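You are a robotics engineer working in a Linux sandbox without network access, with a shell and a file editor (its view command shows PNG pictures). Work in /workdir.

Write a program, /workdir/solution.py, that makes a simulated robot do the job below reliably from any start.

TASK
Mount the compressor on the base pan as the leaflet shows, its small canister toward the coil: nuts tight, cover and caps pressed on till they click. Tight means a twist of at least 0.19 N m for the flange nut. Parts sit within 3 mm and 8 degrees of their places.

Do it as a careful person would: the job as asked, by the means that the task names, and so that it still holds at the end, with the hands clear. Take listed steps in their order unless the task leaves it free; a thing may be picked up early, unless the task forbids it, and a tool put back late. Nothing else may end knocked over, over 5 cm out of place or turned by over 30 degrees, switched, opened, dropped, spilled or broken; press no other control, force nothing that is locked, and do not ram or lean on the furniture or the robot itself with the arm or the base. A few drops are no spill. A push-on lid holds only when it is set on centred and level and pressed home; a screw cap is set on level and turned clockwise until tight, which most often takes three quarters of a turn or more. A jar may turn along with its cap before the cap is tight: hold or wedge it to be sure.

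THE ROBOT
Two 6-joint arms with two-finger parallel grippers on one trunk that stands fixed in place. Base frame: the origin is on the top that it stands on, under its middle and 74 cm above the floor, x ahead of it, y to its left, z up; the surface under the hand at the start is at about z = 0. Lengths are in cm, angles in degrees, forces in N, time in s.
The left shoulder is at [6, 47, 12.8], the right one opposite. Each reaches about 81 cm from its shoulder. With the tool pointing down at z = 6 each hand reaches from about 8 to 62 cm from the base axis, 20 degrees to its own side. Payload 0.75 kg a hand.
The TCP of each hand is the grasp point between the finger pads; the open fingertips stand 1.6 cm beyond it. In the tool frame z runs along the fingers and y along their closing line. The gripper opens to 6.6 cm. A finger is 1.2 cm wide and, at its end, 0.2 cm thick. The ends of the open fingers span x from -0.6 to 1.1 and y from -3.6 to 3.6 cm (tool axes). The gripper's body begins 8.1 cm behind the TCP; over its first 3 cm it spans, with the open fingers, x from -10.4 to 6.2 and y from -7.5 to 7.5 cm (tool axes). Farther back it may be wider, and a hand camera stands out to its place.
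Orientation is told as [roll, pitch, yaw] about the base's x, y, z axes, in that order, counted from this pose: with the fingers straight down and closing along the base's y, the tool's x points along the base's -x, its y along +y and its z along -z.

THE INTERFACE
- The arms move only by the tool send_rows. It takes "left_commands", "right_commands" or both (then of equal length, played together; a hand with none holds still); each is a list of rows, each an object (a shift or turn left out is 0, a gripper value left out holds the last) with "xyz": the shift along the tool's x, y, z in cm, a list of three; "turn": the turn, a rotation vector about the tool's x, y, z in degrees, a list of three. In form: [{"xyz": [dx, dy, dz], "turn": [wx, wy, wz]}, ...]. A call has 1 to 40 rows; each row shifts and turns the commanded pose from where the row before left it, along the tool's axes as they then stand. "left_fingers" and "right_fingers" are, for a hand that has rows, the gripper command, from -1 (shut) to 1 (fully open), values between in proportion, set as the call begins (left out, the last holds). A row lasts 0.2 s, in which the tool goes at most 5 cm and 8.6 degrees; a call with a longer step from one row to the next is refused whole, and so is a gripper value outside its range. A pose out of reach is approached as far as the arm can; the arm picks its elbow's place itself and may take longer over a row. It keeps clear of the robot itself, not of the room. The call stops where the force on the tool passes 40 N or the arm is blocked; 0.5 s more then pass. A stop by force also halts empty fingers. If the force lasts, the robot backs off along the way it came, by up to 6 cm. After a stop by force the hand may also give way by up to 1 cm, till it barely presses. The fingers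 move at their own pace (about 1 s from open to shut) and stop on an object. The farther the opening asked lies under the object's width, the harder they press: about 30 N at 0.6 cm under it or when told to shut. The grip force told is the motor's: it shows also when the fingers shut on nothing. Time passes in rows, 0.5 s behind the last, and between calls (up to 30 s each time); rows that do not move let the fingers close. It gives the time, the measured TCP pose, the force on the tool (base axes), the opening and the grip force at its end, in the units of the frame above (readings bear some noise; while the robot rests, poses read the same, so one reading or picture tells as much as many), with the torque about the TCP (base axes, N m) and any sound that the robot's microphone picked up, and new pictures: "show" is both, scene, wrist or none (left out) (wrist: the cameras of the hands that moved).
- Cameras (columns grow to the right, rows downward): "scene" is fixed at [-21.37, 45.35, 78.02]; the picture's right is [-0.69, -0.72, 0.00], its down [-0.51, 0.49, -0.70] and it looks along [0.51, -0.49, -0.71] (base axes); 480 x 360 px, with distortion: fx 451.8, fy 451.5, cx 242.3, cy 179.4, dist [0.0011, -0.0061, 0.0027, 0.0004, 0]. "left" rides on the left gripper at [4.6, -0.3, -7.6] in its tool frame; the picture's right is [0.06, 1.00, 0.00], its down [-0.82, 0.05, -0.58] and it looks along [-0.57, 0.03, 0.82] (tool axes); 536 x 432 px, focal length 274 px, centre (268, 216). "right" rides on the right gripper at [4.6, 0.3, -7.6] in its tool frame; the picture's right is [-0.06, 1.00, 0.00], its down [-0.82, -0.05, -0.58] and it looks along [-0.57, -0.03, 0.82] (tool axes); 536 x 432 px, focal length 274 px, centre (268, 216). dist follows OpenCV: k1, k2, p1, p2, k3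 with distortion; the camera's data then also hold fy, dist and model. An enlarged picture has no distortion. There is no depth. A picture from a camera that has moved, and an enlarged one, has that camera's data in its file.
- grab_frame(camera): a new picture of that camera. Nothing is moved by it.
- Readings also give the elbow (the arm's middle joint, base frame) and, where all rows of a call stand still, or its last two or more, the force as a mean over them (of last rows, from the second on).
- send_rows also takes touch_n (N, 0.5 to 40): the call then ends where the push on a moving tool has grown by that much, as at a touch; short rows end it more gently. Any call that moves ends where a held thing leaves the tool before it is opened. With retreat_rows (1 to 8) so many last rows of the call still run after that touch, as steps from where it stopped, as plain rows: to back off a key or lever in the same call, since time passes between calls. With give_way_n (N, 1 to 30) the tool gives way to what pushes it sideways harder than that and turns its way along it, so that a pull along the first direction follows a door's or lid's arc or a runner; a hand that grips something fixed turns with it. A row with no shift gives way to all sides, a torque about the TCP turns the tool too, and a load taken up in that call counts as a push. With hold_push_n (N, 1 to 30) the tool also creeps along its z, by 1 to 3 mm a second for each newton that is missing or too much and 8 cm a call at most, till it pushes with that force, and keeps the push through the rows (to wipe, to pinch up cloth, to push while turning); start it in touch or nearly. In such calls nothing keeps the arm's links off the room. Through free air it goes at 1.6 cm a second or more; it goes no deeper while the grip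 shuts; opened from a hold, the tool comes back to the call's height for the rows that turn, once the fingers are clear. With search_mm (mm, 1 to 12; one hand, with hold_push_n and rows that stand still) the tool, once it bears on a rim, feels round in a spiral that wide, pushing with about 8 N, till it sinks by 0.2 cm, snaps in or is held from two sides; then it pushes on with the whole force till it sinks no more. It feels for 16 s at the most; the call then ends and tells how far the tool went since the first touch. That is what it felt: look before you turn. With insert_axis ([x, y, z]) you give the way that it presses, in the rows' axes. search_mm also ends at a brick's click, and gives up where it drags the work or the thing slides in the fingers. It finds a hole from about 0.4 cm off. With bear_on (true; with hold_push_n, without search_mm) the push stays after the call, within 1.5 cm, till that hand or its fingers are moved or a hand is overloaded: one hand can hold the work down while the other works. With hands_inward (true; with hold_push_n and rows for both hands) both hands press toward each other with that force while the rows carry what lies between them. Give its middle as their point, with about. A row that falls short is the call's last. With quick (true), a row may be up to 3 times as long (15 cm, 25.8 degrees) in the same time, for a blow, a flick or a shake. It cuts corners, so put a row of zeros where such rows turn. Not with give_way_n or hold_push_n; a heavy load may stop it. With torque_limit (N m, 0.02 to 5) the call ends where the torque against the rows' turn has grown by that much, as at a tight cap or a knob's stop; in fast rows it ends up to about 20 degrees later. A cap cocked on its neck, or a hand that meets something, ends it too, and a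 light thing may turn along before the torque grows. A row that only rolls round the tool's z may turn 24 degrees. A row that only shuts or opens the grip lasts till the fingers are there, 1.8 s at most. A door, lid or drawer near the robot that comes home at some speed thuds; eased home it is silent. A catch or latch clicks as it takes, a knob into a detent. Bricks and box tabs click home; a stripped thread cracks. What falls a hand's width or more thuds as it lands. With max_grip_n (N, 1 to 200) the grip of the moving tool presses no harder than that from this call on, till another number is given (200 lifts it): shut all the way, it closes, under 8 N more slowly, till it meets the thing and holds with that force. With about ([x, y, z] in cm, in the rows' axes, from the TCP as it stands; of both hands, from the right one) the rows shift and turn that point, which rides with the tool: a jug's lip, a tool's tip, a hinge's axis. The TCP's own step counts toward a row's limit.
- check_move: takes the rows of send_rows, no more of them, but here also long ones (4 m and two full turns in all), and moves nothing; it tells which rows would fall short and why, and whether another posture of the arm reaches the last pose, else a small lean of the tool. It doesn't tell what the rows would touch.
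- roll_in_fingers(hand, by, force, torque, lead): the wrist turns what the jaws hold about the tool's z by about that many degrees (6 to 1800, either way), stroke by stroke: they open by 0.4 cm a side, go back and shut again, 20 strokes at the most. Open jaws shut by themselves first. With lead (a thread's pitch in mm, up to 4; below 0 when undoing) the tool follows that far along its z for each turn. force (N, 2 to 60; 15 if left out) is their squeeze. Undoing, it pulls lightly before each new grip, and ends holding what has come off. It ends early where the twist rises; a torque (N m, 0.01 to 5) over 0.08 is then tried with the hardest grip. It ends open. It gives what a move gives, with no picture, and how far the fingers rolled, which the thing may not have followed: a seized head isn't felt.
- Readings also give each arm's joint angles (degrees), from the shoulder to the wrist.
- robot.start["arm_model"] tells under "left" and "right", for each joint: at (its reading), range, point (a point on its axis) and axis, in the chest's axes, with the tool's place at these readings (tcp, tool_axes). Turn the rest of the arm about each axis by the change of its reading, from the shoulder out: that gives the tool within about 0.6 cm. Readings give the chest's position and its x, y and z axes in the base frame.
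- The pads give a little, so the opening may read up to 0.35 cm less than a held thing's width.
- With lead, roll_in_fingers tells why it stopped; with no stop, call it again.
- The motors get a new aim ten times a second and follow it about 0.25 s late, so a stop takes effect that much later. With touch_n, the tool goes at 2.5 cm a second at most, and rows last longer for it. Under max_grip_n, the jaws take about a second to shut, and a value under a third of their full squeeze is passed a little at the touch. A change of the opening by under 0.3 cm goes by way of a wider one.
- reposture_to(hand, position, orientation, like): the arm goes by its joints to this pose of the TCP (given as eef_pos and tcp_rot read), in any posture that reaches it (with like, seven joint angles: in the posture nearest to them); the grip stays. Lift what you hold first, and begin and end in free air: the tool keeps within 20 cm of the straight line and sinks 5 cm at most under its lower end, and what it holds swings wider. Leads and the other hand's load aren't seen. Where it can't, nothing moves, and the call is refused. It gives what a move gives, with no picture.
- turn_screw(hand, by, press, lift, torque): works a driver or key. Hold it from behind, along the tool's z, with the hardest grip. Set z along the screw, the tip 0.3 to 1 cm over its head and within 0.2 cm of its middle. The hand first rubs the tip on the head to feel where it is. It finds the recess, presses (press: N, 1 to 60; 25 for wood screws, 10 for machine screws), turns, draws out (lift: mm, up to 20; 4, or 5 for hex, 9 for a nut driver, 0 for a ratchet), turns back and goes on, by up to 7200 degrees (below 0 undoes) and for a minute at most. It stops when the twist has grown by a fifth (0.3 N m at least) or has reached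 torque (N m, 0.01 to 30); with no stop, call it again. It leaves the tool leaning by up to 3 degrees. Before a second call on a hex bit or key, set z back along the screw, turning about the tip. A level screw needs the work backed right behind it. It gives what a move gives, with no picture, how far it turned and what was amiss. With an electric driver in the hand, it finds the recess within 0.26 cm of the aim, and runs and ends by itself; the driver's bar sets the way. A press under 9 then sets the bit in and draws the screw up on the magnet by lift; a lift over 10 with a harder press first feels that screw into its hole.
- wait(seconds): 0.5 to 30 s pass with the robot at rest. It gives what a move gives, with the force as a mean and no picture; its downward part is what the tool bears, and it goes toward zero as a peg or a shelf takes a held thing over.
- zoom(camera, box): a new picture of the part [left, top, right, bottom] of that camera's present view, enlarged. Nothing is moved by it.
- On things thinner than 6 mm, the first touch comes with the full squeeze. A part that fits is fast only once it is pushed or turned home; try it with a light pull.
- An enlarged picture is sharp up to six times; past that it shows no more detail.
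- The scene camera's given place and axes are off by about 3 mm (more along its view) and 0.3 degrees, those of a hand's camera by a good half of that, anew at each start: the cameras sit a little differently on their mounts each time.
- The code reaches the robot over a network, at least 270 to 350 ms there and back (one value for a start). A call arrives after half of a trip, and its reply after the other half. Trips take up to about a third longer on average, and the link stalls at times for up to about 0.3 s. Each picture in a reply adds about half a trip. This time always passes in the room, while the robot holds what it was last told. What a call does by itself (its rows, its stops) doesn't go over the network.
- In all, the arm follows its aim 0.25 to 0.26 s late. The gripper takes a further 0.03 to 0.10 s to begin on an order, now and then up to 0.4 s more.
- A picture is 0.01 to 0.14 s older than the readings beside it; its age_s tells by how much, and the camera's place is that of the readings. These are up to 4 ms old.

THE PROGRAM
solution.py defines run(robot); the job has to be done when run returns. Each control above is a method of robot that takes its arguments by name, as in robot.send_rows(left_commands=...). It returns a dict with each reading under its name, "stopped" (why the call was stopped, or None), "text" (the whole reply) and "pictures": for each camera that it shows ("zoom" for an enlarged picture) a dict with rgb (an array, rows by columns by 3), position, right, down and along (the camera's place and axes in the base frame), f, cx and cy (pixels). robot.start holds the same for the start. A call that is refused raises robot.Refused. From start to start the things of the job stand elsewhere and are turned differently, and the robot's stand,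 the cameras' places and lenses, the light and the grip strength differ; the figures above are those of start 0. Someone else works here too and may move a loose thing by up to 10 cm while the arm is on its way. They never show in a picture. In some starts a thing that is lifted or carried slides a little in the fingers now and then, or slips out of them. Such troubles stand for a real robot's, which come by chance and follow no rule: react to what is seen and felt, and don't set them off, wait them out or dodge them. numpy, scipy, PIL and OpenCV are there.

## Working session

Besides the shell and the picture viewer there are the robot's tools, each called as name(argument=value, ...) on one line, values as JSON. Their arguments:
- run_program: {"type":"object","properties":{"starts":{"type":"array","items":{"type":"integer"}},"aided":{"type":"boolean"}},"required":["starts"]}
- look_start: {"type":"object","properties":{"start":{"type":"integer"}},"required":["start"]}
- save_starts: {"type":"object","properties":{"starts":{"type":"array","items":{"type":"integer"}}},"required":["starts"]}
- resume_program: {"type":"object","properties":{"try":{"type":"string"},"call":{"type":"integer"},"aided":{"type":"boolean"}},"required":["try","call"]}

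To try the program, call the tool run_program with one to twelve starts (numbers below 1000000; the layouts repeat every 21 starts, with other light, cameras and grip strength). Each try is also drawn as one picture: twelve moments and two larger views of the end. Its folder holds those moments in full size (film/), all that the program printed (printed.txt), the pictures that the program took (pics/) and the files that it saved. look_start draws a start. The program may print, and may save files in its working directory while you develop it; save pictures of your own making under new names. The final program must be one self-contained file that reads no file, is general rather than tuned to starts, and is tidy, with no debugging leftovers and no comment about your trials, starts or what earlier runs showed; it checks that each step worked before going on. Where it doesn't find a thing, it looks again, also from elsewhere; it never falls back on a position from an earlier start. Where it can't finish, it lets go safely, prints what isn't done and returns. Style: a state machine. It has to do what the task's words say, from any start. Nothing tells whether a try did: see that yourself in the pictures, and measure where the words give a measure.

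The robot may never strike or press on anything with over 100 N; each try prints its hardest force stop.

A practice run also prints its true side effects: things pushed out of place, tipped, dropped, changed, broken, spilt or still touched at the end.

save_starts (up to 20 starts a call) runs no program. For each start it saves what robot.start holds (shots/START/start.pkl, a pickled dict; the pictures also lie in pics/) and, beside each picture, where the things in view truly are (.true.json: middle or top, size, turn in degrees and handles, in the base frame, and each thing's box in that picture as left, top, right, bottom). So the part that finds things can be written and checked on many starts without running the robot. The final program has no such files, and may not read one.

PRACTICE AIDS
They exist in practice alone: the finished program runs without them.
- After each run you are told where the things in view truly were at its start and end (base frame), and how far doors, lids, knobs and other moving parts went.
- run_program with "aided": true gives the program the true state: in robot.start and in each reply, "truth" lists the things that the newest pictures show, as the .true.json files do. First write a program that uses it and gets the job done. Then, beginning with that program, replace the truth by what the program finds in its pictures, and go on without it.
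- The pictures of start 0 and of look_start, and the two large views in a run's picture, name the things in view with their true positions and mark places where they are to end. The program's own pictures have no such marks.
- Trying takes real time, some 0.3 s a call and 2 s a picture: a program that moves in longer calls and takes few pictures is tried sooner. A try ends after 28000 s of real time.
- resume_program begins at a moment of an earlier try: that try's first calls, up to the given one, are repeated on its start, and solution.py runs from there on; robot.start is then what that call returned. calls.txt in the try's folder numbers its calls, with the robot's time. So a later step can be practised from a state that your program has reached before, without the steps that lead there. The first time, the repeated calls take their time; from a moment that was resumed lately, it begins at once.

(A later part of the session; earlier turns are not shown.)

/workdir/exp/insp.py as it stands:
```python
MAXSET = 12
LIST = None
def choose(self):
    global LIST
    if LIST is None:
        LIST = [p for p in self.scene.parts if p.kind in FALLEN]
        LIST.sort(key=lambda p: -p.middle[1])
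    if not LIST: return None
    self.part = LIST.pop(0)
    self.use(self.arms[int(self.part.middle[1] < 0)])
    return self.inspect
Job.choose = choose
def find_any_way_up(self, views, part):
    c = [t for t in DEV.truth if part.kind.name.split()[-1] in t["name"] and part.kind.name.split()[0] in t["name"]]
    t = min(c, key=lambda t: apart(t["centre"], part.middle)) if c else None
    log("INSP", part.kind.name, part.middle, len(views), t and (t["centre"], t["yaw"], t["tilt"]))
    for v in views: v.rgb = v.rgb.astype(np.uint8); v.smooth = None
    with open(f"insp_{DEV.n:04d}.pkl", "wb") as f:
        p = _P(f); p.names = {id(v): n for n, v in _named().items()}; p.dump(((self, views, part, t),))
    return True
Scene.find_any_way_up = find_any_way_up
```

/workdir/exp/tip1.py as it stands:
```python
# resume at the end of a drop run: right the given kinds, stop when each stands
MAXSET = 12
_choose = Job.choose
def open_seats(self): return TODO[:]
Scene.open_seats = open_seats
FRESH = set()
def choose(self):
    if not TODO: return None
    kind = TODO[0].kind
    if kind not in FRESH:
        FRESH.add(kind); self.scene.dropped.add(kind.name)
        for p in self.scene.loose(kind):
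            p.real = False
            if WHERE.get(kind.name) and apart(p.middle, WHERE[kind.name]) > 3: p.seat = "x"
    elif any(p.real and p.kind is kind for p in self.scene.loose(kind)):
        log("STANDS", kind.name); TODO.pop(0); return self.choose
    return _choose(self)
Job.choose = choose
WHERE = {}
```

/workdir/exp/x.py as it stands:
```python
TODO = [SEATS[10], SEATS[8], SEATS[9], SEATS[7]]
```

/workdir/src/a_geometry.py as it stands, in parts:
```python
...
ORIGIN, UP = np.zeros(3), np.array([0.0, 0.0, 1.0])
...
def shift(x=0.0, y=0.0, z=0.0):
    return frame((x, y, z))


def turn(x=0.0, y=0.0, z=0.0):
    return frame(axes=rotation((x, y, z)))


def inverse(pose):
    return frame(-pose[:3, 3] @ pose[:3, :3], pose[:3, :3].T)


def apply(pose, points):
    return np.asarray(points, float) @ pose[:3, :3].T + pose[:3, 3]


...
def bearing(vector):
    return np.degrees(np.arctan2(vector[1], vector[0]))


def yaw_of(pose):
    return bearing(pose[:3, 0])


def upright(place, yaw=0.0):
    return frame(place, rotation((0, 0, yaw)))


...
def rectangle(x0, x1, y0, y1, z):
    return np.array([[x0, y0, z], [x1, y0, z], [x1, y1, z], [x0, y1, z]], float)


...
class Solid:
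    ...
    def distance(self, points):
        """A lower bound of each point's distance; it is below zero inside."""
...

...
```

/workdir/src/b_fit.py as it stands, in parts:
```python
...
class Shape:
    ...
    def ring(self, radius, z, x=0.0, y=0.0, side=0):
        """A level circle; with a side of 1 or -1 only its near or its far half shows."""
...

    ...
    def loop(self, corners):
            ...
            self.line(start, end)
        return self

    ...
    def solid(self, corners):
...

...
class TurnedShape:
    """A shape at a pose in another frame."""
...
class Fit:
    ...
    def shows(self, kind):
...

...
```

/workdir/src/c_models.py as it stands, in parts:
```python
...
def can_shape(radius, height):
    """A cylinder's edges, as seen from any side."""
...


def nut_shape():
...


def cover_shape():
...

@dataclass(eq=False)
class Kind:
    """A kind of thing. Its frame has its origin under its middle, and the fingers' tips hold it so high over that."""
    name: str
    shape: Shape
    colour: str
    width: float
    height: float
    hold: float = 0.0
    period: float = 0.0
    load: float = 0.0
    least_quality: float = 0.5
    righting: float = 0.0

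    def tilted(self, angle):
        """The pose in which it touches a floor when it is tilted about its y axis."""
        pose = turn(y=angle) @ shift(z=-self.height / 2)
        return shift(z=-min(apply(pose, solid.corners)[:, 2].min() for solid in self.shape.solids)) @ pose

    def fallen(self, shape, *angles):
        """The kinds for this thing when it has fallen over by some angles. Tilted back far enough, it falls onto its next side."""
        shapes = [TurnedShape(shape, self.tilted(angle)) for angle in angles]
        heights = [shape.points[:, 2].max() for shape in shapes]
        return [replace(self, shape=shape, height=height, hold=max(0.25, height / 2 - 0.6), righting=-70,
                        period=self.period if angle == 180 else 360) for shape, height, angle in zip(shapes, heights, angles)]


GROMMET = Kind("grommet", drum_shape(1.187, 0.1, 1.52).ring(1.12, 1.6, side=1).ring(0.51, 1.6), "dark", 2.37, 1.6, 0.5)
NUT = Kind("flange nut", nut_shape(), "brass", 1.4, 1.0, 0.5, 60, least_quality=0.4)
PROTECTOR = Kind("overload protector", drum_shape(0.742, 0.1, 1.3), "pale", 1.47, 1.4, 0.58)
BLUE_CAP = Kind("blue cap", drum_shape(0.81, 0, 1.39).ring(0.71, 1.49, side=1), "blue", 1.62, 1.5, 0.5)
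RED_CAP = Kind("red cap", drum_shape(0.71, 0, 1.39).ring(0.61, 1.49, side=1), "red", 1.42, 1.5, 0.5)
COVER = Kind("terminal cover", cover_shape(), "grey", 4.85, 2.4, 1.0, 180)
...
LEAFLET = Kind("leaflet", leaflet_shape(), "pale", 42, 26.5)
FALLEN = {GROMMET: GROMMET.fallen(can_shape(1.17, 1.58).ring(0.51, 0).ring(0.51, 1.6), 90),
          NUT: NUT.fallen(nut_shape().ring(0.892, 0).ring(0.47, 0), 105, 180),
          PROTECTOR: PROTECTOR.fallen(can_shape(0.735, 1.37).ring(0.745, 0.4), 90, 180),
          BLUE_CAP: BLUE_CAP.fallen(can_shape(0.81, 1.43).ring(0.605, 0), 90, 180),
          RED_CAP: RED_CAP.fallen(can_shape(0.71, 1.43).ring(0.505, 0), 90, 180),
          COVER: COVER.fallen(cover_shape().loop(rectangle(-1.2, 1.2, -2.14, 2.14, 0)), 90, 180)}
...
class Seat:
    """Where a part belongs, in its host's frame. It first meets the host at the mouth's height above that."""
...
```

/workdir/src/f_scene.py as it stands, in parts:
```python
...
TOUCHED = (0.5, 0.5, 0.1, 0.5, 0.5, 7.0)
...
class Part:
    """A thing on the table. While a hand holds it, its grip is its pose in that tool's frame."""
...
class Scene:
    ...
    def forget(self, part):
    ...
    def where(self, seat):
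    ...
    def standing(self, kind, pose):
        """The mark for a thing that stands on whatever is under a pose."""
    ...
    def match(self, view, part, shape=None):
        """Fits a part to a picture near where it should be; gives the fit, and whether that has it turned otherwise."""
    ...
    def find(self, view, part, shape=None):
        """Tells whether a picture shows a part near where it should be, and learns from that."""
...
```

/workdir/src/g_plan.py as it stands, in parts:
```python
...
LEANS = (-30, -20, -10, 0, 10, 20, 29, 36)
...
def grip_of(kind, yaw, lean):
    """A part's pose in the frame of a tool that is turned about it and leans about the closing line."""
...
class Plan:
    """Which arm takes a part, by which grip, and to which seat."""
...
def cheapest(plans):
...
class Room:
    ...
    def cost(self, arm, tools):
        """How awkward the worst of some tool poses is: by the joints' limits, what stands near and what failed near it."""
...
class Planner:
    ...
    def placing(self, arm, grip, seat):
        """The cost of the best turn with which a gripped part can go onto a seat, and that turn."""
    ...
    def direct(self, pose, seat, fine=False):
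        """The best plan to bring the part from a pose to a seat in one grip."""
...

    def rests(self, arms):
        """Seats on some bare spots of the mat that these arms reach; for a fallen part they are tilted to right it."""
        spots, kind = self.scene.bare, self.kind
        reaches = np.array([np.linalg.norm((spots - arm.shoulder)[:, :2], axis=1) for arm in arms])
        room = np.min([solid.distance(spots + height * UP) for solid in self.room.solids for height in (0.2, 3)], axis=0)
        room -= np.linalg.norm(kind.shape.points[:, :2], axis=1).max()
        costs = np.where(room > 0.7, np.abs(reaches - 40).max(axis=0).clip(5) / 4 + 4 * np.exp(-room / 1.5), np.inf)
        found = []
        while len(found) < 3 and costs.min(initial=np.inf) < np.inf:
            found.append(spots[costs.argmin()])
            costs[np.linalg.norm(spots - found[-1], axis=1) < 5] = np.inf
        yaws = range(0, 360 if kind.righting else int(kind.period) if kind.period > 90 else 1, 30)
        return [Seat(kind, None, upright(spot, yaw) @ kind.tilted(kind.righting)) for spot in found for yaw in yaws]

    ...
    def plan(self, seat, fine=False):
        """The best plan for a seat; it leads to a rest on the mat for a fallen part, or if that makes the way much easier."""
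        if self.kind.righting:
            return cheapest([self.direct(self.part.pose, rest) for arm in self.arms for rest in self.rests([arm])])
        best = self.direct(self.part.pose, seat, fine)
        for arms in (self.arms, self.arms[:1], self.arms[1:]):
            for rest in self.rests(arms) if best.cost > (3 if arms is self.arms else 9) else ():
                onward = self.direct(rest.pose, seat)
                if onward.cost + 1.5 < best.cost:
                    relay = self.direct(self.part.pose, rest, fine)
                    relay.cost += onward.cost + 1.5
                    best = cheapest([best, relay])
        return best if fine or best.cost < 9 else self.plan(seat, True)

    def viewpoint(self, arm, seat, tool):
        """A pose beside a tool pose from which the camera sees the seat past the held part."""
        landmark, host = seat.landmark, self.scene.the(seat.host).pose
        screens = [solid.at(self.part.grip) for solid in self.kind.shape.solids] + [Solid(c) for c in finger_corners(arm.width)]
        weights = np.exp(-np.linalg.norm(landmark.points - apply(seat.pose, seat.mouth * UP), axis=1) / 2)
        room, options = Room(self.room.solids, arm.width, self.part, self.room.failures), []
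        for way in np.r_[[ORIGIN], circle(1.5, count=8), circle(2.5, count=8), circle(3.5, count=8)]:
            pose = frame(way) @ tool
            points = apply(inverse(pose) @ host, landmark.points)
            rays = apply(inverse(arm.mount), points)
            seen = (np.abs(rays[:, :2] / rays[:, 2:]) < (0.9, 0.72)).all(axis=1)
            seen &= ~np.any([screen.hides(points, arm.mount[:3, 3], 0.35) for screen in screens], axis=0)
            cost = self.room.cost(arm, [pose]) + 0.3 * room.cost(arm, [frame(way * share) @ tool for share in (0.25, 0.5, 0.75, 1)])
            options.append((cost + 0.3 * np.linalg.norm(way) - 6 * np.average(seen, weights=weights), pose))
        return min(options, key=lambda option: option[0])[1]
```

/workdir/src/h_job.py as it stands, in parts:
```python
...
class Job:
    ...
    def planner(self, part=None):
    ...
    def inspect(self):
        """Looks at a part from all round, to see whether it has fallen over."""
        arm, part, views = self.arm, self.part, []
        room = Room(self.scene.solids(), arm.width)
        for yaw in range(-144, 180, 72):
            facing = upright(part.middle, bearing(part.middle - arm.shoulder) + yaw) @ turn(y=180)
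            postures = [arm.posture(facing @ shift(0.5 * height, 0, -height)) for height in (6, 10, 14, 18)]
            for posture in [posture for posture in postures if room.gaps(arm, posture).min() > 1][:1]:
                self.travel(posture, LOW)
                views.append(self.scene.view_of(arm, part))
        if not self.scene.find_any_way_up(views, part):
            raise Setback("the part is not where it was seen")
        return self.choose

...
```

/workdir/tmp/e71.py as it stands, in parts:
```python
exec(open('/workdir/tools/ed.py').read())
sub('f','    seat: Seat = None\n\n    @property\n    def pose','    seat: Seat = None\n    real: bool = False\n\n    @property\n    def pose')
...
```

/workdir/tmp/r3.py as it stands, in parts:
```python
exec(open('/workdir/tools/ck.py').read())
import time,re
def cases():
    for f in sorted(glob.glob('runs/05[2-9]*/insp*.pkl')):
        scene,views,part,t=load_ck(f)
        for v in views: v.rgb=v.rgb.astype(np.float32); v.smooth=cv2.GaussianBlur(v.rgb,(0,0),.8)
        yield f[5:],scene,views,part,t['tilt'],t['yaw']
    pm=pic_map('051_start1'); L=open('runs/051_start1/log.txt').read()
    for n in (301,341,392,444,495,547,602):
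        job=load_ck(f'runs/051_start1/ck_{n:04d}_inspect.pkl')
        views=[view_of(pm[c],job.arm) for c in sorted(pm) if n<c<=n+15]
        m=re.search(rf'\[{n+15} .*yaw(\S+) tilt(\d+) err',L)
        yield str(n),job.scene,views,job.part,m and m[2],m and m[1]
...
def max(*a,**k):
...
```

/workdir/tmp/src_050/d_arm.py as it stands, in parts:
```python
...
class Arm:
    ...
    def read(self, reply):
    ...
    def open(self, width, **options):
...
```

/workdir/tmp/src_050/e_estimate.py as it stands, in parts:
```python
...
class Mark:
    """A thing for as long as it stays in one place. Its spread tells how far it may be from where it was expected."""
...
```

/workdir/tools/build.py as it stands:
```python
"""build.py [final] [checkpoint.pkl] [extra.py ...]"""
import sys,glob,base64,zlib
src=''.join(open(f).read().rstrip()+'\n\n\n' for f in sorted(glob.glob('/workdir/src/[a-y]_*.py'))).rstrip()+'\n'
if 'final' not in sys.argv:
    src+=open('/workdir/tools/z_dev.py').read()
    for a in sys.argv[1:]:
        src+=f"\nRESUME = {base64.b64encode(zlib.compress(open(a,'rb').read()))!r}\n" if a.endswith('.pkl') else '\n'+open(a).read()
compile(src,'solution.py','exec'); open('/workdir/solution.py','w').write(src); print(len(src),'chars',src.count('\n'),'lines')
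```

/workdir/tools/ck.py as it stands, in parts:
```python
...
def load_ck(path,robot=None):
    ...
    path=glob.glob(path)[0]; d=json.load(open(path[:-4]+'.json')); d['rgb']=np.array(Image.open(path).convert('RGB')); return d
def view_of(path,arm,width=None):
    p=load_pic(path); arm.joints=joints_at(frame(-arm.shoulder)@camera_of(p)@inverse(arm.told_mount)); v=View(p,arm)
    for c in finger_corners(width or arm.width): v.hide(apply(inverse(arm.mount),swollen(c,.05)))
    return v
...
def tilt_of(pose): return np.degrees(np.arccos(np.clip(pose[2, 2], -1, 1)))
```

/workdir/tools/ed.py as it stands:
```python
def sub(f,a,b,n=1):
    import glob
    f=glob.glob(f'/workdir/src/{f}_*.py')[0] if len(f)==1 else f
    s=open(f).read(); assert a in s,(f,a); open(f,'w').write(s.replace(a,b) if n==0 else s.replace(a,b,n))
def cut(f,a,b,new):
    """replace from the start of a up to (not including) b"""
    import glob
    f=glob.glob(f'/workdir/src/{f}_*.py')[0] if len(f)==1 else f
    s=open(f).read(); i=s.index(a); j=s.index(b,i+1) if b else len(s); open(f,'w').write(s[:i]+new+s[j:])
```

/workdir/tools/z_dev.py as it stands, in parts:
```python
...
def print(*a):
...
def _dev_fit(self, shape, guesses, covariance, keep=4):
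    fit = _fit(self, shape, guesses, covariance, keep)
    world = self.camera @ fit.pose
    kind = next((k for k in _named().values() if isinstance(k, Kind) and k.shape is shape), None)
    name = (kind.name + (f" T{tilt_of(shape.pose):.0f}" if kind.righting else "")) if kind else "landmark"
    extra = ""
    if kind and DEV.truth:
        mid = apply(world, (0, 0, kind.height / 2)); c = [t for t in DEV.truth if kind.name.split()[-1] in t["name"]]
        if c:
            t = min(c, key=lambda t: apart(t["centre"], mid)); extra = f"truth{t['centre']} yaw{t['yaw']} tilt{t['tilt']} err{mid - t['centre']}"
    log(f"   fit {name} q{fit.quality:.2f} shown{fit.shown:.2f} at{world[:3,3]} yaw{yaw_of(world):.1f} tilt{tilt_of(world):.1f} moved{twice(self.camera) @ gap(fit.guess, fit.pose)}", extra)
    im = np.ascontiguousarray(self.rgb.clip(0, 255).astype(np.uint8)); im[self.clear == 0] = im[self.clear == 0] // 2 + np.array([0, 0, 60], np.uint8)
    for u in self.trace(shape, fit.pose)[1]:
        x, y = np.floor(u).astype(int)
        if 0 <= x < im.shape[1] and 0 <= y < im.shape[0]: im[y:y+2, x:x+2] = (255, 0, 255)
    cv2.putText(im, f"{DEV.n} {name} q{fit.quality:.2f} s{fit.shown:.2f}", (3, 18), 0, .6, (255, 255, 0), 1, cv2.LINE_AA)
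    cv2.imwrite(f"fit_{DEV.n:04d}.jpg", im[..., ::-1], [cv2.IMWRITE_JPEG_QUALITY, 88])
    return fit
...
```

```bash
cd /workdir && cat > tmp/e.py <<'E'
exec(open('tools/ed.py').read())
cut('c','    righting: float = 0.0','GROMMET = Kind','''    fallen: bool = False

    def tilted(self, angle):
        """The pose in which it touches a floor when it is tilted about its y axis."""
        pose = turn(y=angle) @ shift(z=-self.height / 2)
        return shift(z=-min(apply(pose, solid.corners)[:, 2].min() for solid in self.shape.solids)) @ pose

    def ways_up(self, shape, *angles):
        """A kind for each tilt with which this thing can come to rest, from a shape that shows all its sides."""
        kinds = []
        for angle in angles:
            turned = TurnedShape(shape, self.tilted(angle))
            height = turned.points[:, 2].max()
            kinds.append(replace(self, shape=turned, height=height, hold=max(0.25, height / 2 - 0.6),
                                 period=360 if angle % 180 else self.period, fallen=angle > 0))
        return kinds


''')
cut('c','FALLEN = {','\n\n\n@dataclass(eq=False)\nclass Seat','''WAYS_UP = {GROMMET: GROMMET.ways_up(can_shape(1.17, 1.58).ring(0.51, 0).ring(0.51, 1.6), 0, 90),
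           NUT: NUT.ways_up(nut_shape().ring(0.892, 0).ring(0.47, 0), 0, 100, 180),
           PROTECTOR: PROTECTOR.ways_up(can_shape(0.735, 1.37).ring(0.745, 0.4), 0, 90, 180),
           BLUE_CAP: BLUE_CAP.ways_up(can_shape(0.81, 1.43).ring(0.605, 0), 0, 90, 180),
           RED_CAP: RED_CAP.ways_up(can_shape(0.71, 1.43).ring(0.505, 0), 0, 90, 180),
           COVER: COVER.ways_up(cover_shape().loop(rectangle(-1.2, 1.2, -2.14, 2.14, 0)), 0, 90, 180)}''')
cut('f','    def find_any_way_up','    def view_of','''    def find_any_way_up(self, views, part):
        """Finds the way up that suits some pictures of a part best; tells whether any does."""
        def evidence(trial):
            return sum((fit.quality - 0.35) * fit.length for fit, _ in (self.match(view, trial) for view in views))

        self.parts.remove(part)
        trials = []
        for kind, view in itertools.product(WAYS_UP[part.kind], views):
            fit, _ = self.match(view, Part(kind, self.standing(kind, part.pose)))
            if fit.shows(kind):
                trials.append(Part(kind, Mark(self.standing(kind, view.camera @ fit.pose).pose, TOUCHED)))
        best = max(trials, key=evidence, default=part)
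        part.kind, part.mark = best.kind if best.kind.fallen else part.kind, best.mark
        self.parts.append(part)
        for view in views:
            self.find(view, part)
        return part.real

''')
cut('g','    def rests(self, arms):','        for arms in (self.arms,','''    def spots(self, arms):
        """Some bare spots of the mat that these arms reach."""
        spots = self.scene.bare
        reaches = np.array([np.linalg.norm((spots - arm.shoulder)[:, :2], axis=1) for arm in arms])
        room = np.min([solid.distance(spots + height * UP) for solid in self.room.solids for height in (0.2, 3)], axis=0)
        room -= np.linalg.norm(self.kind.shape.points[:, :2], axis=1).max()
        costs = np.where(room > 0.7, np.abs(reaches - 40).max(axis=0).clip(5) / 4 + 4 * np.exp(-room / 1.5), np.inf)
        found = []
        while len(found) < 3 and costs.min(initial=np.inf) < np.inf:
            found.append(spots[costs.argmin()])
            costs[np.linalg.norm(spots - found[-1], axis=1) < 5] = np.inf
        return found

    def rests(self, arms):
        yaws = range(0, int(self.kind.period) if self.kind.period > 90 else 1, 30)
        return [Seat(self.kind, None, upright(spot, yaw)) for spot in self.spots(arms) for yaw in yaws]

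    def parking(self, arm):
        """The best plan to set a held part down on the mat."""
        grip = self.part.grip
        return cheapest([Plan(self.placing(arm, grip, rest)[0], self.part, arm, grip, rest) for rest in self.rests([arm])])

    def righting(self):
        """The best plan to set a fallen part down so far tilted back that it settles on its next side."""
        poses = [upright(spot, bearing(spot - arm.shoulder)) for arm in self.arms for spot in self.spots([arm])]
        return cheapest([self.plan(Seat(self.kind, None, pose @ self.kind.tilted(-70))) for pose in poses])

    def plan(self, seat, fine=False):
        """The best plan for a seat; it leads to a rest on the mat if that makes the way much easier."""
        if self.kind.fallen and seat.host:
            return self.righting()
        best = self.direct(self.part.pose, seat, fine)
''')
sub('h','in FALLEN','in WAYS_UP')
for f in ('tools/z_dev.py','tools/ck.py','exp/insp.py'): sub(f,'FALLEN','WAYS_UP',0)
sub('tools/z_dev.py','if kind.righting','if isinstance(shape, TurnedShape)')
E
python3 tmp/e.py; export OMP_NUM_THREADS=1; sed -i 's/for n in (301,341,392,444,495,547,602)/for n in (341,392)/' tmp/r3.py; time (python3 tmp/r3.py 0 protector cap > tmp/p1.txt 2>&1 & python3 tmp/r3.py 1 protector cap > tmp/p2.txt 2>&1; wait); cat tmp/p1.txt tmp/p2.txt | sort -k2,3
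```

```text
052_start1/insp_0345.pkl blue cap TRUE 0 -143.0      [((0, 0), 26.3), ((180, 0), 19.6), ((90, 60), -2.5)]
053_start8/insp_0365.pkl blue cap TRUE 0 90.0      [((0, 0), 25.5), ((180, 0), 19.1), ((90, 180), 3.1)]
052_start1/insp_0313.pkl overload protector TRUE 0 -128.0      [((0, 0), 24.6), ((180, 0), 16.5)]
053_start8/insp_0317.pkl overload protector TRUE 90 -36.0      [((90, 60), 13.6)]
052_start1/insp_0361.pkl red cap TRUE 90 -95.0      [((90, 180), 22.8), ((90, 0), 17.7)]
053_start8/insp_0349.pkl red cap TRUE 0 5.0      [((0, 0), 24.5), ((180, 0), 19.3), ((90, 40), 2.2), ((90, 0), 1.8), ((90, 120), -0.2)]
341 red cap TRUE 90 -95.0      [((90, 180), 21.3), ((90, 0), 18.6)]
392 red cap TRUE 180 173.0      [((180, 0), 31.4), ((0, 0), 25.1), ((90, -100), 3.5), ((90, 40), 3.1)]
real	3m45.414s
user	6m2.516s
sys	0m2.130s
```

```bash
cd /workdir && cat > tmp/e.py <<'E'
exec(open('tools/ed.py').read())
sub('h','''        if not self.scene.find_any_way_up(views, part):
''','''        if not self.scene.find_any_way_up(views, part):
            self.scene.forget(part)
''')
E
python3 tmp/e.py; echo 'TODO = [SEATS[10], SEATS[8]]; MAXSET = 2' > exp/x.py; python3 tools/build.py runs/050_start1/ck_0298_choose.pkl exp/tip1.py exp/x.py
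```

```text
330360 chars 2175 lines
```

resume_program(try="050_start1", call=298, aided=true)

```text
start 1: the program ran to its end; ended at 933 s after 100 calls; force stops 0; side effects: none; picture: runs/054_start1/film.png
truly, at the start (base frame, cm): compressor middle [29.8, 25.1, 6.4], turned -49.0 degrees; rubber grommet middle [30.0, -28.4, 0.8], turned 36.0 degrees; rubber grommet middle [8.8, -3.0, 0.8], turned -43.0 degrees; rubber grommet middle [16.6, -24.7, 0.8], turned -34.0 degrees; overload protector middle [36.2, 38.0, 0.7], turned -98.0 degrees; flange nut middle [14.6, -15.2, 0.5], turned -160.0 degrees; flange nut middle [13.8, -33.0, 0.5], turned 160.0 degrees; flange nut middle [37.9, -21.7, 0.5], turned 175.0 degrees; terminal cover middle [45.6, 28.0, 1.2], turned 99.0 degrees; red pipe cap middle [47.2, 10.7, 0.8], turned -160.0 degrees; blue pipe cap middle [44.8, 36.4, 0.8], turned -168.0 degrees; base pan middle [31.0, 0.0, 3.9], turned -90.0 degrees; leaflet middle [64.1, -7.9, 13.3], turned -84.0 degrees; nut driver middle [33.0, -39.0, 9.3], turned -90.0 degrees
truly, at the end (base frame, cm): compressor middle [29.8, 25.1, 6.4], turned -49.0 degrees; rubber grommet middle [29.2, -26.4, 0.8], turned 41.0 degrees; rubber grommet middle [6.0, -17.1, 0.8], turned 46.0 degrees; rubber grommet middle [16.6, -24.7, 0.8], turned -34.0 degrees; flange nut middle [47.5, -32.5, 0.5], turned 120.0 degrees; flange nut middle [42.8, -18.4, 0.5], turned 126.0 degrees; flange nut middle [46.8, -48.2, 0.5], turned 82.0 degrees; terminal cover middle [27.3, 52.4, 1.2], turned 102.0 degrees; red pipe cap middle [40.5, 30.7, 0.7], turned -95.0 degrees; nut driver middle [33.0, -39.0, 9.3], turned -90.0 degrees; base pan middle [31.0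, 0.0, 3.9], turned -90.0 degrees; leaflet middle [64.1, -7.9, 13.3], turned -84.0 degrees
316 red cap, choose: no hand has the reach and the room for it
356 red cap, choose: no hand has the reach and the room for it
398 red cap, choose: no hand has the reach and the room for it
```

```bash
cd /workdir; cat > tools/lgu <<'E'
#!/bin/bash
# like lg, but only the last fit of each call
/workdir/tools/lg "$@" | awk '{ if ($2=="fit") { if (h!="" && $1!=n) print h; h=$0; n=$1 } else { if (h!="") print h; h=""; print } } END { if (h!="") print h }'
E
chmod +x tools/lgu; W=140 tools/lgu 054_start1 | grep -v 'STATE choose' | head -120; echo 'TODO = [SEATS[7], SEATS[0]]; MAXSET = 2; WHERE = {"grommet": (49.8, -36.1)}' > exp/x.py; python3 tools/build.py runs/050_start8/ck_0302_choose.pkl exp/tip1.py exp/x.py
```

```text
[298] STATE approach red cap left w6.6 cost0.6 stroke0.0 lean10 to seat10
[301] STATE inspect red cap left w6.57
[316] fit red cap T90 q0.73 s1.00 at[40.14 31.18 -0.03] yaw174.8 tilt0.1 truth[40.5, 30.7, 0.7] yaw-95.0 tilt90 err[-0.36 0.47 -0.02]
[316] PRINT red cap, choose: no hand has the reach and the room for it
[316] STATE recover red cap left w6.57
[319] STATE search red cap left w6.57
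[337] STATE approach red cap left w6.57 cost0.7 stroke0.0 lean10 to seat10
[341] STATE inspect red cap left w6.6
[356] fit red cap T90 q0.73 s1.00 at[40.16 31.14 0.01] yaw174.7 tilt0.3 truth[40.5, 30.7, 0.7] yaw-95.0 tilt90 err[-0.34 0.44 0.02]
[356] PRINT red cap, choose: no hand has the reach and the room for it
[356] STATE recover red cap left w6.6
[359] STATE search red cap left w6.6
[378] STATE approach red cap right w6.6 cost0.7 stroke0.0 lean10 to seat10
[383] STATE inspect red cap left w6.6
[398] fit red cap T90 q0.72 s1.00 at[40.14 31.2 0.01] yaw174.8 tilt0.2 truth[40.5, 30.7, 0.7] yaw-95.0 tilt90 err[-0.35 0.5 0.02]
[398] PRINT red cap, choose: no hand has the reach and the room for it
[398] STATE recover red cap left w6.6
329887 chars 2175 lines
```

resume_program(try="050_start8", call=302, aided=true)

```text
start 8: the program ran to its end; ended at 955 s after 103 calls; force stops 0; side effects: none; picture: runs/055_start8/film.png
truly, at the start (base frame, cm): compressor middle [29.0, 24.8, 6.4], turned -174.0 degrees; rubber grommet middle [14.2, -3.3, 0.8], turned -8.0 degrees; rubber grommet middle [13.5, -29.0, 0.8], turned 123.0 degrees; rubber grommet middle [9.4, -18.3, 0.8], turned -144.0 degrees; overload protector middle [18.1, 41.0, 0.7], turned 86.0 degrees; flange nut middle [30.8, -20.0, 0.5], turned -156.0 degrees; flange nut middle [30.9, -33.8, 0.5], turned -163.0 degrees; flange nut middle [17.3, -17.1, 0.5], turned 56.0 degrees; terminal cover middle [11.5, 13.4, 1.2], turned -146.0 degrees; red pipe cap middle [36.8, 38.2, 0.8], turned -4.0 degrees; blue pipe cap middle [31.7, 42.9, 0.8], turned 107.0 degrees; nut driver middle [33.0, -39.0, 9.3], turned -90.0 degrees; base pan middle [31.0, 0.0, 3.9], turned -90.0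 degrees; leaflet middle [61.0, -10.7, 13.3], turned -81.0 degrees
truly, at the end (base frame, cm): compressor middle [29.0, 24.8, 6.4], turned -174.0 degrees; rubber grommet middle [49.8, -36.1, 1.1], turned -148.0 degrees; rubber grommet middle [45.9, -51.8, 0.8], turned 66.0 degrees; rubber grommet middle [9.4, -18.3, 0.8], turned -144.0 degrees; overload protector middle [59.2, 52.8, 0.8], turned -36.0 degrees; flange nut middle [35.7, -28.9, 0.5], turned -178.0 degrees; flange nut middle [34.2, -56.3, 0.5], turned 79.0 degrees; flange nut middle [53.2, -49.1, 0.5], turned -37.0 degrees; terminal cover middle [38.5, 49.2, 1.2], turned -81.0 degrees; blue pipe cap middle [42.0, 31.3, 0.8], turned 90.0 degrees; nut driver middle [33.0, -39.0, 9.3], turned -90.0 degrees
320 overload protector, choose: no hand has the reach and the room for it
361 overload protector, choose: no hand has the reach and the room for it
405 overload protector, choose: no hand has the reach and the room for it
```

```bash
cd /workdir; W=140 tools/lgu 055_start8 | grep -v 'STATE choose' | head -80
```

```text
[302] STATE approach overload protector left w6.61 cost1.3 stroke0.0 lean10 to seat7
[305] STATE inspect overload protector left w6.61
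[320] fit overload protector T90 q0.64 s1.00 at[58.62 53.18 0.07] yaw54.5 tilt0.9 truth[59.2, 52.8, 0.8] yaw-36.0 tilt90 err[-0.58 0.39 0.02
[320] PRINT overload protector, choose: no hand has the reach and the room for it
[320] STATE recover overload protector left w6.61
[323] STATE search overload protector left w6.61
[342] STATE approach overload protector left w6.61 cost1.3 stroke0.0 lean10 to seat7
[346] STATE inspect overload protector left w6.57
[361] fit overload protector T90 q0.61 s1.00 at[58.64 53.21 0.07] yaw54.2 tilt0.8 truth[59.2, 52.8, 0.8] yaw-36.0 tilt90 err[-0.56 0.42 0.01
[361] PRINT overload protector, choose: no hand has the reach and the room for it
[361] STATE recover overload protector left w6.57
[364] STATE search overload protector left w6.57
[384] STATE approach overload protector right w6.52 cost1.4 stroke0.0 lean10 to seat7
[390] STATE inspect overload protector left w6.62
[405] fit overload protector T90 q0.65 s1.00 at[58.66 53.18 0.05] yaw54.8 tilt0.6 truth[59.2, 52.8, 0.8] yaw-36.0 tilt90 err[-0.53 0.39 -0.0
[405] PRINT overload protector, choose: no hand has the reach and the room for it
[405] STATE recover overload protector left w6.62
```

```bash
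cd /workdir && cat > tmp/r1.py <<'E'
exec(open('/workdir/tools/ck.py').read())
job=load_ck('runs/055_start8/ck_0320_choose.pkl')
part=job.scene.parts[-1]; pl=job.planner(part); k=part.kind
arm=job.arms[0]
for spot in pl.spots([arm])[:2]:
  for dy in (0,180):
    pose=upright(spot,bearing(spot-arm.shoulder)+dy); seat=Seat(k,None,pose@k.tilted(-70))
    for yaw in (0,180):
        print(spot,dy,yaw,'pick',np.round([pl.room.cost(arm,[pose@inverse(grip_of(k,yaw,l))]) for l in LEANS],1),'place',np.round([pl.placing(arm,grip_of(k,yaw,l),seat)[0] for l in LEANS],1))
E
python3 tmp/r1.py
```

```text
[51. 47.  0.] 0 0 pick [1.3 0.8 0.8 0.8 0.8 0.8 0.8 1. ] place [inf inf inf inf inf inf inf inf]
[51. 47.  0.] 0 180 pick [inf inf inf inf inf inf inf inf] place [inf inf inf inf inf inf inf inf]
[51. 47.  0.] 180 0 pick [inf inf inf inf inf inf inf inf] place [inf inf inf inf inf inf inf inf]
[51. 47.  0.] 180 180 pick [1.3 0.8 0.8 0.8 0.8 0.8 0.8 1. ] place [ 3. inf inf inf inf inf inf inf]
[50. 52.  0.] 0 0 pick [1.4 0.8 0.8 0.8 0.8 0.8 0.8 0.8] place [inf inf inf inf inf inf inf inf]
[50. 52.  0.] 0 180 pick [inf inf inf inf inf inf inf inf] place [inf inf inf inf inf inf inf inf]
[50. 52.  0.] 180 0 pick [inf inf inf inf inf inf inf inf] place [inf inf inf inf inf inf inf inf]
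[50. 52.  0.] 180 180 pick [1.4 0.8 0.8 0.8 0.8 0.8 0.8 0.8] place [1.5 inf inf inf inf inf inf inf]
```

```bash
cd /workdir && cat > tmp/e.py <<'E'
exec(open('tools/ed.py').read())
cut('g','    def spots(self, arms):','    def viewpoint','''    def relay(self, rest, seat, fine=False, bound=np.inf):
        """The best plan to bring the part to a rest, with the cost of going on to a seat, if that is under a bound."""
        onward = self.direct(rest.pose, seat).cost + 1.5
        plan = self.direct(self.part.pose, rest, fine) if onward < bound else Plan()
        return replace(plan, cost=plan.cost + onward)

    def rests(self, arms):
        """Seats on some bare spots of the mat that these arms reach."""
        spots, kind = self.scene.bare, self.kind
        reaches = np.array([np.linalg.norm((spots - arm.shoulder)[:, :2], axis=1) for arm in arms])
        room = np.min([solid.distance(spots + height * UP) for solid in self.room.solids for height in (0.2, 3)], axis=0)
        room -= np.linalg.norm(kind.shape.points[:, :2], axis=1).max()
        costs = np.where(room > 0.7, np.abs(reaches - 40).max(axis=0).clip(5) / 4 + 4 * np.exp(-room / 1.5), np.inf)
        found = []
        while len(found) < 3 and costs.min(initial=np.inf) < np.inf:
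            found.append(spots[costs.argmin()])
            costs[np.linalg.norm(spots - found[-1], axis=1) < 5] = np.inf
        yaws = range(0, int(kind.period) if kind.period > 90 else 1, 30)
        return [Seat(kind, None, upright(spot, yaw)) for spot in found for yaw in yaws]

    def parking(self, arm):
        """The best plan to set a held part down on the mat."""
        grip = self.part.grip
        return cheapest([Plan(self.placing(arm, grip, rest)[0], self.part, arm, grip, rest) for rest in self.rests([arm])])

    def righting(self):
        """The best plan to set a fallen part down so far tilted back that it settles on its next side."""
        plans = []
        for rest in (rest for arm in self.arms for rest in self.rests([arm])):
            tilted = replace(rest, pose=rest.pose @ self.kind.tilted(-70))
            plans += [self.direct(self.part.pose, tilted), self.relay(rest, tilted)]
        return cheapest(plans)

    def plan(self, seat, fine=False):
        """The best plan for a seat; it leads to a rest on the mat if that makes the way much easier."""
        if self.kind.fallen:
            return self.righting()
        best = self.direct(self.part.pose, seat, fine)
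        for arms in (self.arms, self.arms[:1], self.arms[1:]):
            for rest in self.rests(arms) if best.cost > (3 if arms is self.arms else 9) else ():
                best = cheapest([best, self.relay(rest, seat, fine, best.cost)])
        return best if fine or best.cost < 9 else self.plan(seat, True)

''')
E
python3 tmp/e.py; cat > tmp/r1.py <<'E'
exec(open('/workdir/tools/ck.py').read())
import time
for f in ('runs/055_start8/ck_0320_choose.pkl','runs/054_start1/ck_0316_choose.pkl'):
    job=load_ck(f); t=time.time()
    p=job.planner(job.scene.parts[-1]).plan(job.goal); print(p.cost,p.seat and (p.seat.pose[:3,3],tilt_of(p.seat.pose),yaw_of(p.seat.pose)),time.time()-t)
E
python3 tmp/r1.py;  echo 'TODO = [SEATS[10], SEATS[8]]; MAXSET = 2' > exp/x.py; python3 tools/build.py runs/050_start1/ck_0298_choose.pkl exp/tip1.py exp/x.py
```

```text
3.403331144869026 (array([50.349, 51.395,  0.655]), np.float64(70.0), np.float64(-59.99999999999999)) 4.363748073577881
4.7774323331387025 (array([46., 35.,  0.]), np.float64(0.0), np.float64(119.99999999999999)) 4.27058744430542
330542 chars 2177 lines
```

resume_program(try="050_start1", call=298, aided=true)

```text
start 1: the program ran to its end; ended at 1245 s after 246 calls; force stops 0; side effects: none; picture: runs/056_start1/film.png
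truly, at the start (base frame, cm): compressor middle [29.8, 25.1, 6.4], turned -49.0 degrees; rubber grommet middle [30.0, -28.4, 0.8], turned 36.0 degrees; rubber grommet middle [8.8, -3.0, 0.8], turned -43.0 degrees; rubber grommet middle [16.6, -24.7, 0.8], turned -34.0 degrees; overload protector middle [36.2, 38.0, 0.7], turned -98.0 degrees; flange nut middle [14.6, -15.2, 0.5], turned -160.0 degrees; flange nut middle [13.8, -33.0, 0.5], turned 160.0 degrees; flange nut middle [37.9, -21.7, 0.5], turned 175.0 degrees; terminal cover middle [45.6, 28.0, 1.2], turned 99.0 degrees; red pipe cap middle [47.2, 10.7, 0.8], turned -160.0 degrees; blue pipe cap middle [44.8, 36.4, 0.8], turned -168.0 degrees; base pan middle [31.0, 0.0, 3.9], turned -90.0 degrees; leaflet middle [64.1, -7.9, 13.3], turned -84.0 degrees; nut driver middle [33.0, -39.0, 9.3], turned -90.0 degrees
truly, at the end (base frame, cm): compressor middle [29.8, 25.1, 6.4], turned -49.0 degrees; rubber grommet middle [29.2, -26.4, 0.8], turned 41.0 degrees; rubber grommet middle [6.0, -17.1, 0.8], turned 46.0 degrees; rubber grommet middle [16.6, -24.7, 0.8], turned -34.0 degrees; flange nut middle [47.5, -32.5, 0.5], turned 120.0 degrees; flange nut middle [42.8, -18.4, 0.5], turned 126.0 degrees; flange nut middle [46.8, -48.2, 0.5], turned 82.0 degrees; terminal cover middle [41.4, 52.9, 1.2], turned -30.0 degrees; red pipe cap middle [46.3, 34.9, 0.8], turned 68.0 degrees; blue pipe cap middle [52.6, 47.0, 0.8], turned -143.0 degrees; nut driver middle [33.0, -39.0, 9.3], turned -90.0 degrees
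```

```bash
cd /workdir; W=140 tools/lgu 056_start1 | grep -v 'STATE choose' | head -120; echo 'TODO = [SEATS[0], SEATS[7]]; MAXSET = 2; WHERE = {"grommet": (49.8, -36.1)}' > exp/x.py; python3 tools/build.py runs/050_start8/ck_0302_choose.pkl exp/tip1.py exp/x.py
```

```text
[298] STATE approach red cap left w6.6 cost0.6 stroke0.0 lean10 to seat10
[301] STATE inspect red cap left w6.57
[316] fit red cap T90 q0.73 s1.00 at[40.14 31.18 -0.01] yaw174.7 tilt0.1 truth[40.5, 30.7, 0.7] yaw-95.0 tilt90 err[-0.36 0.48 -0. ]
[316] STATE approach red cap left w6.57 cost4.7 stroke0.0 lean10 to [46. 35. 0.]
[321] fit red cap T90 q0.70 s1.00 at[40.05 31.22 0.15] yaw174.8 tilt3.7 truth[40.5, 30.7, 0.7] yaw-95.0 tilt90 err[-0.41 0.52 0.16]
[321] STATE grasp red cap left w6.59 cost4.2 stroke0.0 lean10 to [41. 53. 0.]
[325] fit red cap T90 q0.71 s1.00 at[40.05 31.21 0.14] yaw174.8 tilt3.2 truth[40.5, 30.7, 0.7] yaw-95.0 tilt90 err[-0.41 0.51 0.15]
[331] lower 5 miss [-0.01 -0.02 0.02] lead [-0.23 0.69 0.32 -0.12 0.08 -0.14]
[334] fit red cap T90 q0.82 s1.00 at[40.09 31.23 0.03] yaw176.1 tilt4.2 truth[40.5, 30.8, 0.7] yaw-94.0 tilt89 err[-0.36 0.43 0.04]
[334] STATE carry red cap left w1.37
[337] fit red cap T90 q0.82 s1.00 at[40.19 31.23 2.56] yaw176.1 tilt4.1 truth[40.6, 30.8, 3.2] yaw-94.0 tilt90 err[-0.36 0.43 0.07]
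[338] STATE align red cap left w1.37
[340] fit red cap T90 q0.81 s1.00 at[40.68 53.04 1.38] yaw60.6 tilt0.1 truth[41.0, 52.5, 2.0] yaw147.0 tilt94 err[-0.32 0.54 0.09]
[340] STATE park red cap left w1.37
[347] lower 7 miss [0.09 -0.14 -0.69] lead [0.07 1.33 1.17 0.25 -1.17 -0.68]
[350] STATE approach red cap left w2.86 cost0.6 stroke0.0 lean10 to seat10
[352] STATE inspect red cap left w6.6
[367] fit red cap T90 q0.67 s1.00 at[41.06 53.09 0.25] yaw59.1 tilt2.2 truth[41.3, 52.5, 0.7] yaw150.0 tilt90 err[-0.25 0.57 0.26]
[367] STATE approach red cap left w6.6 cost1.2 stroke0.0 lean20 to [46.33 34.42 0.7 ]
[372] fit red cap T90 q0.93 s1.00 at[40.89 53.13 -0.03] yaw60.1 tilt0.6 truth[41.3, 52.5, 0.7] yaw150.0 tilt90 err[-0.42 0.62 -0.02]
[372] STATE grasp red cap left w6.62 cost1.6 stroke0.0 lean20 to [46.33 34.42 0.7 ]
[376] fit red cap T90 q0.93 s1.00 at[40.91 53.12 -0.05] yaw60.1 tilt0.6 truth[41.3, 52.5, 0.7] yaw150.0 tilt90 err[-0.39 0.61 -0.04]
[382] lower 5 miss [-0.08 -0. -0. ] lead [-0.26 0.64 0.55 0.13 -0.28 -0.13]
[385] fit red cap T90 q0.87 s1.00 at[40.91 53.05 0.02] yaw60.1 tilt3.1 truth[41.3, 52.5, 0.7] yaw150.0 tilt90 err[-0.41 0.52 0.03]
[385] STATE carry red cap left w1.35
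[388] fit red cap T90 q0.83 s1.00 at[41. 53.07 2.62] yaw59.8 tilt2.0 truth[41.4, 52.5, 3.2] yaw150.0 tilt90 err[-0.41 0.55 0.13]
[389] STATE align red cap left w1.35
[391] fit red cap T90 q0.93 s1.00 at[46.22 34.48 2.11] yaw-60.4 tilt69.4 truth[46.2, 34.6, 2.4] yaw66.0 tilt22 err[-0.32 0.46 -0.04]
[391] STATE park red cap left w1.35
[398] lower 7 miss [-0.07 -0.03 -0.65] lead [-0.13 1.35 0.58 -0.15 -0.78 0.71]
[401] STATE approach red cap left w2.83 cost0.7 stroke0.0 lean-0 to seat10
[403] STATE inspect red cap left w6.59
[418] fit red cap q0.98 s1.00 at[45.94 35.39 0.05] yaw-61.7 tilt0.3 truth[46.3, 34.9, 0.8] yaw68.0 tilt0 err[-0.36 0.49 0. ]
[418] STANDS red cap
[418] STATE approach terminal cover left w6.59 cost0.6 stroke0.0 lean10 to seat8
[421] STATE inspect terminal cover left w6.31
[436] fit terminal cover T180 q0.71 s1.00 at[26.91 52.93 0.21] yaw12.2 tilt0.2 truth[27.3, 52.4, 1.2] yaw102.0 tilt180 err[-0.39 0.53 0.18]
[436] STATE approach terminal cover left w6.31 cost0.7 stroke0.0 lean20 to [40.45 53.95 1.39]
[439] fit terminal cover T180 q0.75 s1.00 at[26.78 52.95 0.26] yaw12.2 tilt1.7 truth[27.3, 52.4, 1.2] yaw102.0 tilt180 err[-0.48 0.55 0.23]
[439] STATE grasp terminal cover left w6.31 cost0.6 stroke0.0 lean20 to [40.45 53.95 1.39]
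[443] fit terminal cover T180 q0.62 s1.00 at[26.88 52.95 0.18] yaw12.2 tilt0.1 truth[27.3, 52.4, 1.2] yaw102.0 tilt180 err[-0.42 0.55 0.15]
[451] lower 7 miss [0. -0.04 -0.03] lead [-0.36 0.46 0.54 0.08 -0.29 -0.32]
[454] fit terminal cover T180 q0.77 s1.00 at[26.62 52.93 0.29] yaw12.3 tilt5.1 truth[27.2, 52.4, 1.2] yaw102.0 tilt180 err[-0.48 0.55 0.26]
[454] STATE carry terminal cover left w4.75
[457] fit terminal cover T180 q0.73 s1.00 at[26.87 52.88 2.72] yaw11.9 tilt4.8 truth[27.4, 52.4, 3.6] yaw102.0 tilt180 err[-0.43 0.5 0.28]
[458] STATE align terminal cover left w4.75
[460] fit terminal cover T180 q0.66 s1.00 at[39.94 54.22 1.97] yaw121.0 tilt66.9 truth[40.9, 52.9, 2.4] yaw-149.0 tilt111 err[-0.4 0.4 0.03]
[463] fit terminal cover T180 q0.64 s1.00 at[39.99 54.24 2.03] yaw120.1 tilt68.0 truth[40.9, 52.9, 2.4] yaw-150.0 tilt110 err[-0.37 0.4 0.06
[466] fit terminal cover T180 q0.61 s1.00 at[40.17 54.16 1.99] yaw119.6 tilt69.5 truth[41.1, 52.8, 2.4] yaw-150.0 tilt109 err[-0.38 0.41 0. 
[466] STATE park terminal cover left w4.75
[470] lower 4 miss [0.27 -0.27 -0.7 ] lead [-0.19 1.17 0.55 -0.37 -0.98 -0.61]
[473] STATE approach terminal cover left w6.25 cost0.5 stroke0.0 lean-0 to seat8
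[475] STATE inspect terminal cover left w6.56
[490] fit terminal cover T90 q0.77 s1.00 at[41.09 52.64 0.01] yaw120.3 tilt2.2 truth[41.6, 52.0, 1.5] yaw-150.0 tilt90 err[-0.46 0.6 -0.02]
[490] STATE approach terminal cover left w6.56 cost0.6 stroke0.0 lean20 to [40.3 51.8 1.13]
[495] fit terminal cover T90 q0.88 s1.00 at[41.15 52.61 0.03] yaw119.9 tilt0.6 truth[41.6, 52.0, 1.5] yaw-150.0 tilt90 err[-0.44 0.59 0.01]
[495] STATE grasp terminal cover left w6.52 cost0.5 stroke0.0 lean20 to [40.3 51.8 1.13]
[499] fit terminal cover T90 q0.87 s1.00 at[41.18 52.6 0.05] yaw119.9 tilt0.4 truth[41.6, 52.0, 1.5] yaw-150.0 tilt90 err[-0.42 0.59 0.03]
[507] lower 7 miss [0.01 -0.08 0.09] lead [-0.44 0.54 0.35 0.01 -0.12 0.08]
[510] fit terminal cover T90 q0.92 s1.00 at[41.11 52.44 0.01] yaw119.9 tilt0.6 truth[41.5, 51.9, 1.5] yaw-150.0 tilt90 err[-0.4 0.54 -0.01]
[510] STATE carry terminal cover left w4.77
[513] fit terminal cover T90 q0.93 s1.00 at[41.21 52.48 2.51] yaw119.7 tilt0.7 truth[41.6, 51.9, 4.0] yaw-150.0 tilt90 err[-0.41 0.58 -0.01]
[515] STATE align terminal cover left w4.77
[517] fit terminal cover T90 q0.97 s1.00 at[40.19 51.71 2.6 ] yaw-118.9 tilt69.6 truth[41.3, 52.4, 3.1] yaw-30.0 tilt19 err[-0.42 0.51 0.02]
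[517] STATE park terminal cover left w4.77
[524] lower 7 miss [0.19 -0.01 -0.63] lead [0.07 1.25 0.61 0.12 -1.03 0.13]
[527] STATE approach terminal cover left w6.26 cost0.5 stroke0.0 lean-0 to seat8
[529] STATE inspect terminal cover left w6.53
[544] fit terminal cover q0.78 s1.00 at[40.95 53.54 -0.04] yaw60.7 tilt0.7 truth[41.4, 52.9, 1.2] yaw-30.0 tilt0 err[-0.45 0.63 -0.04]
[544] STANDS terminal cover
330069 chars 2177 lines
```

resume_program(try="050_start8", call=302, aided=true)

```text
start 8: the program ran to its end; ended at 1047 s after 161 calls; force stops 0; side effects: none; picture: runs/057_start8/film.png
truly, at the start (base frame, cm): compressor middle [29.0, 24.8, 6.4], turned -174.0 degrees; rubber grommet middle [14.2, -3.3, 0.8], turned -8.0 degrees; rubber grommet middle [13.5, -29.0, 0.8], turned 123.0 degrees; rubber grommet middle [9.4, -18.3, 0.8], turned -144.0 degrees; overload protector middle [18.1, 41.0, 0.7], turned 86.0 degrees; flange nut middle [30.8, -20.0, 0.5], turned -156.0 degrees; flange nut middle [30.9, -33.8, 0.5], turned -163.0 degrees; flange nut middle [17.3, -17.1, 0.5], turned 56.0 degrees; terminal cover middle [11.5, 13.4, 1.2], turned -146.0 degrees; red pipe cap middle [36.8, 38.2, 0.8], turned -4.0 degrees; blue pipe cap middle [31.7, 42.9, 0.8], turned 107.0 degrees; nut driver middle [33.0, -39.0, 9.3], turned -90.0 degrees; base pan middle [31.0, 0.0, 3.9], turned -90.0 degrees; leaflet middle [61.0, -10.7, 13.3], turned -81.0 degrees
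truly, at the end (base frame, cm): compressor middle [29.0, 24.8, 6.4], turned -174.0 degrees; rubber grommet middle [44.7, -34.3, 0.8], turned -42.0 degrees; rubber grommet middle [45.9, -51.8, 0.8], turned 66.0 degrees; rubber grommet middle [9.4, -18.3, 0.8], turned -144.0 degrees; overload protector middle [50.6, 52.1, 0.7], turned 86.0 degrees; flange nut middle [35.7, -28.9, 0.5], turned -178.0 degrees; flange nut middle [34.2, -56.3, 0.5], turned 79.0 degrees; flange nut middle [53.2, -49.1, 0.5], turned -37.0 degrees; terminal cover middle [38.5, 49.2, 1.2], turned -81.0 degrees; red pipe cap middle [48.1, 33.0, 0.8], turned 5.0 degrees; blue pipe cap middle [42.0, 31.3, 0.8], turned 90.0 degrees; nut driver middle [33.0, -39.0, 9.3], turned -90.0 degrees
409 overload protector, grasp: the fingers did not get round the part
```

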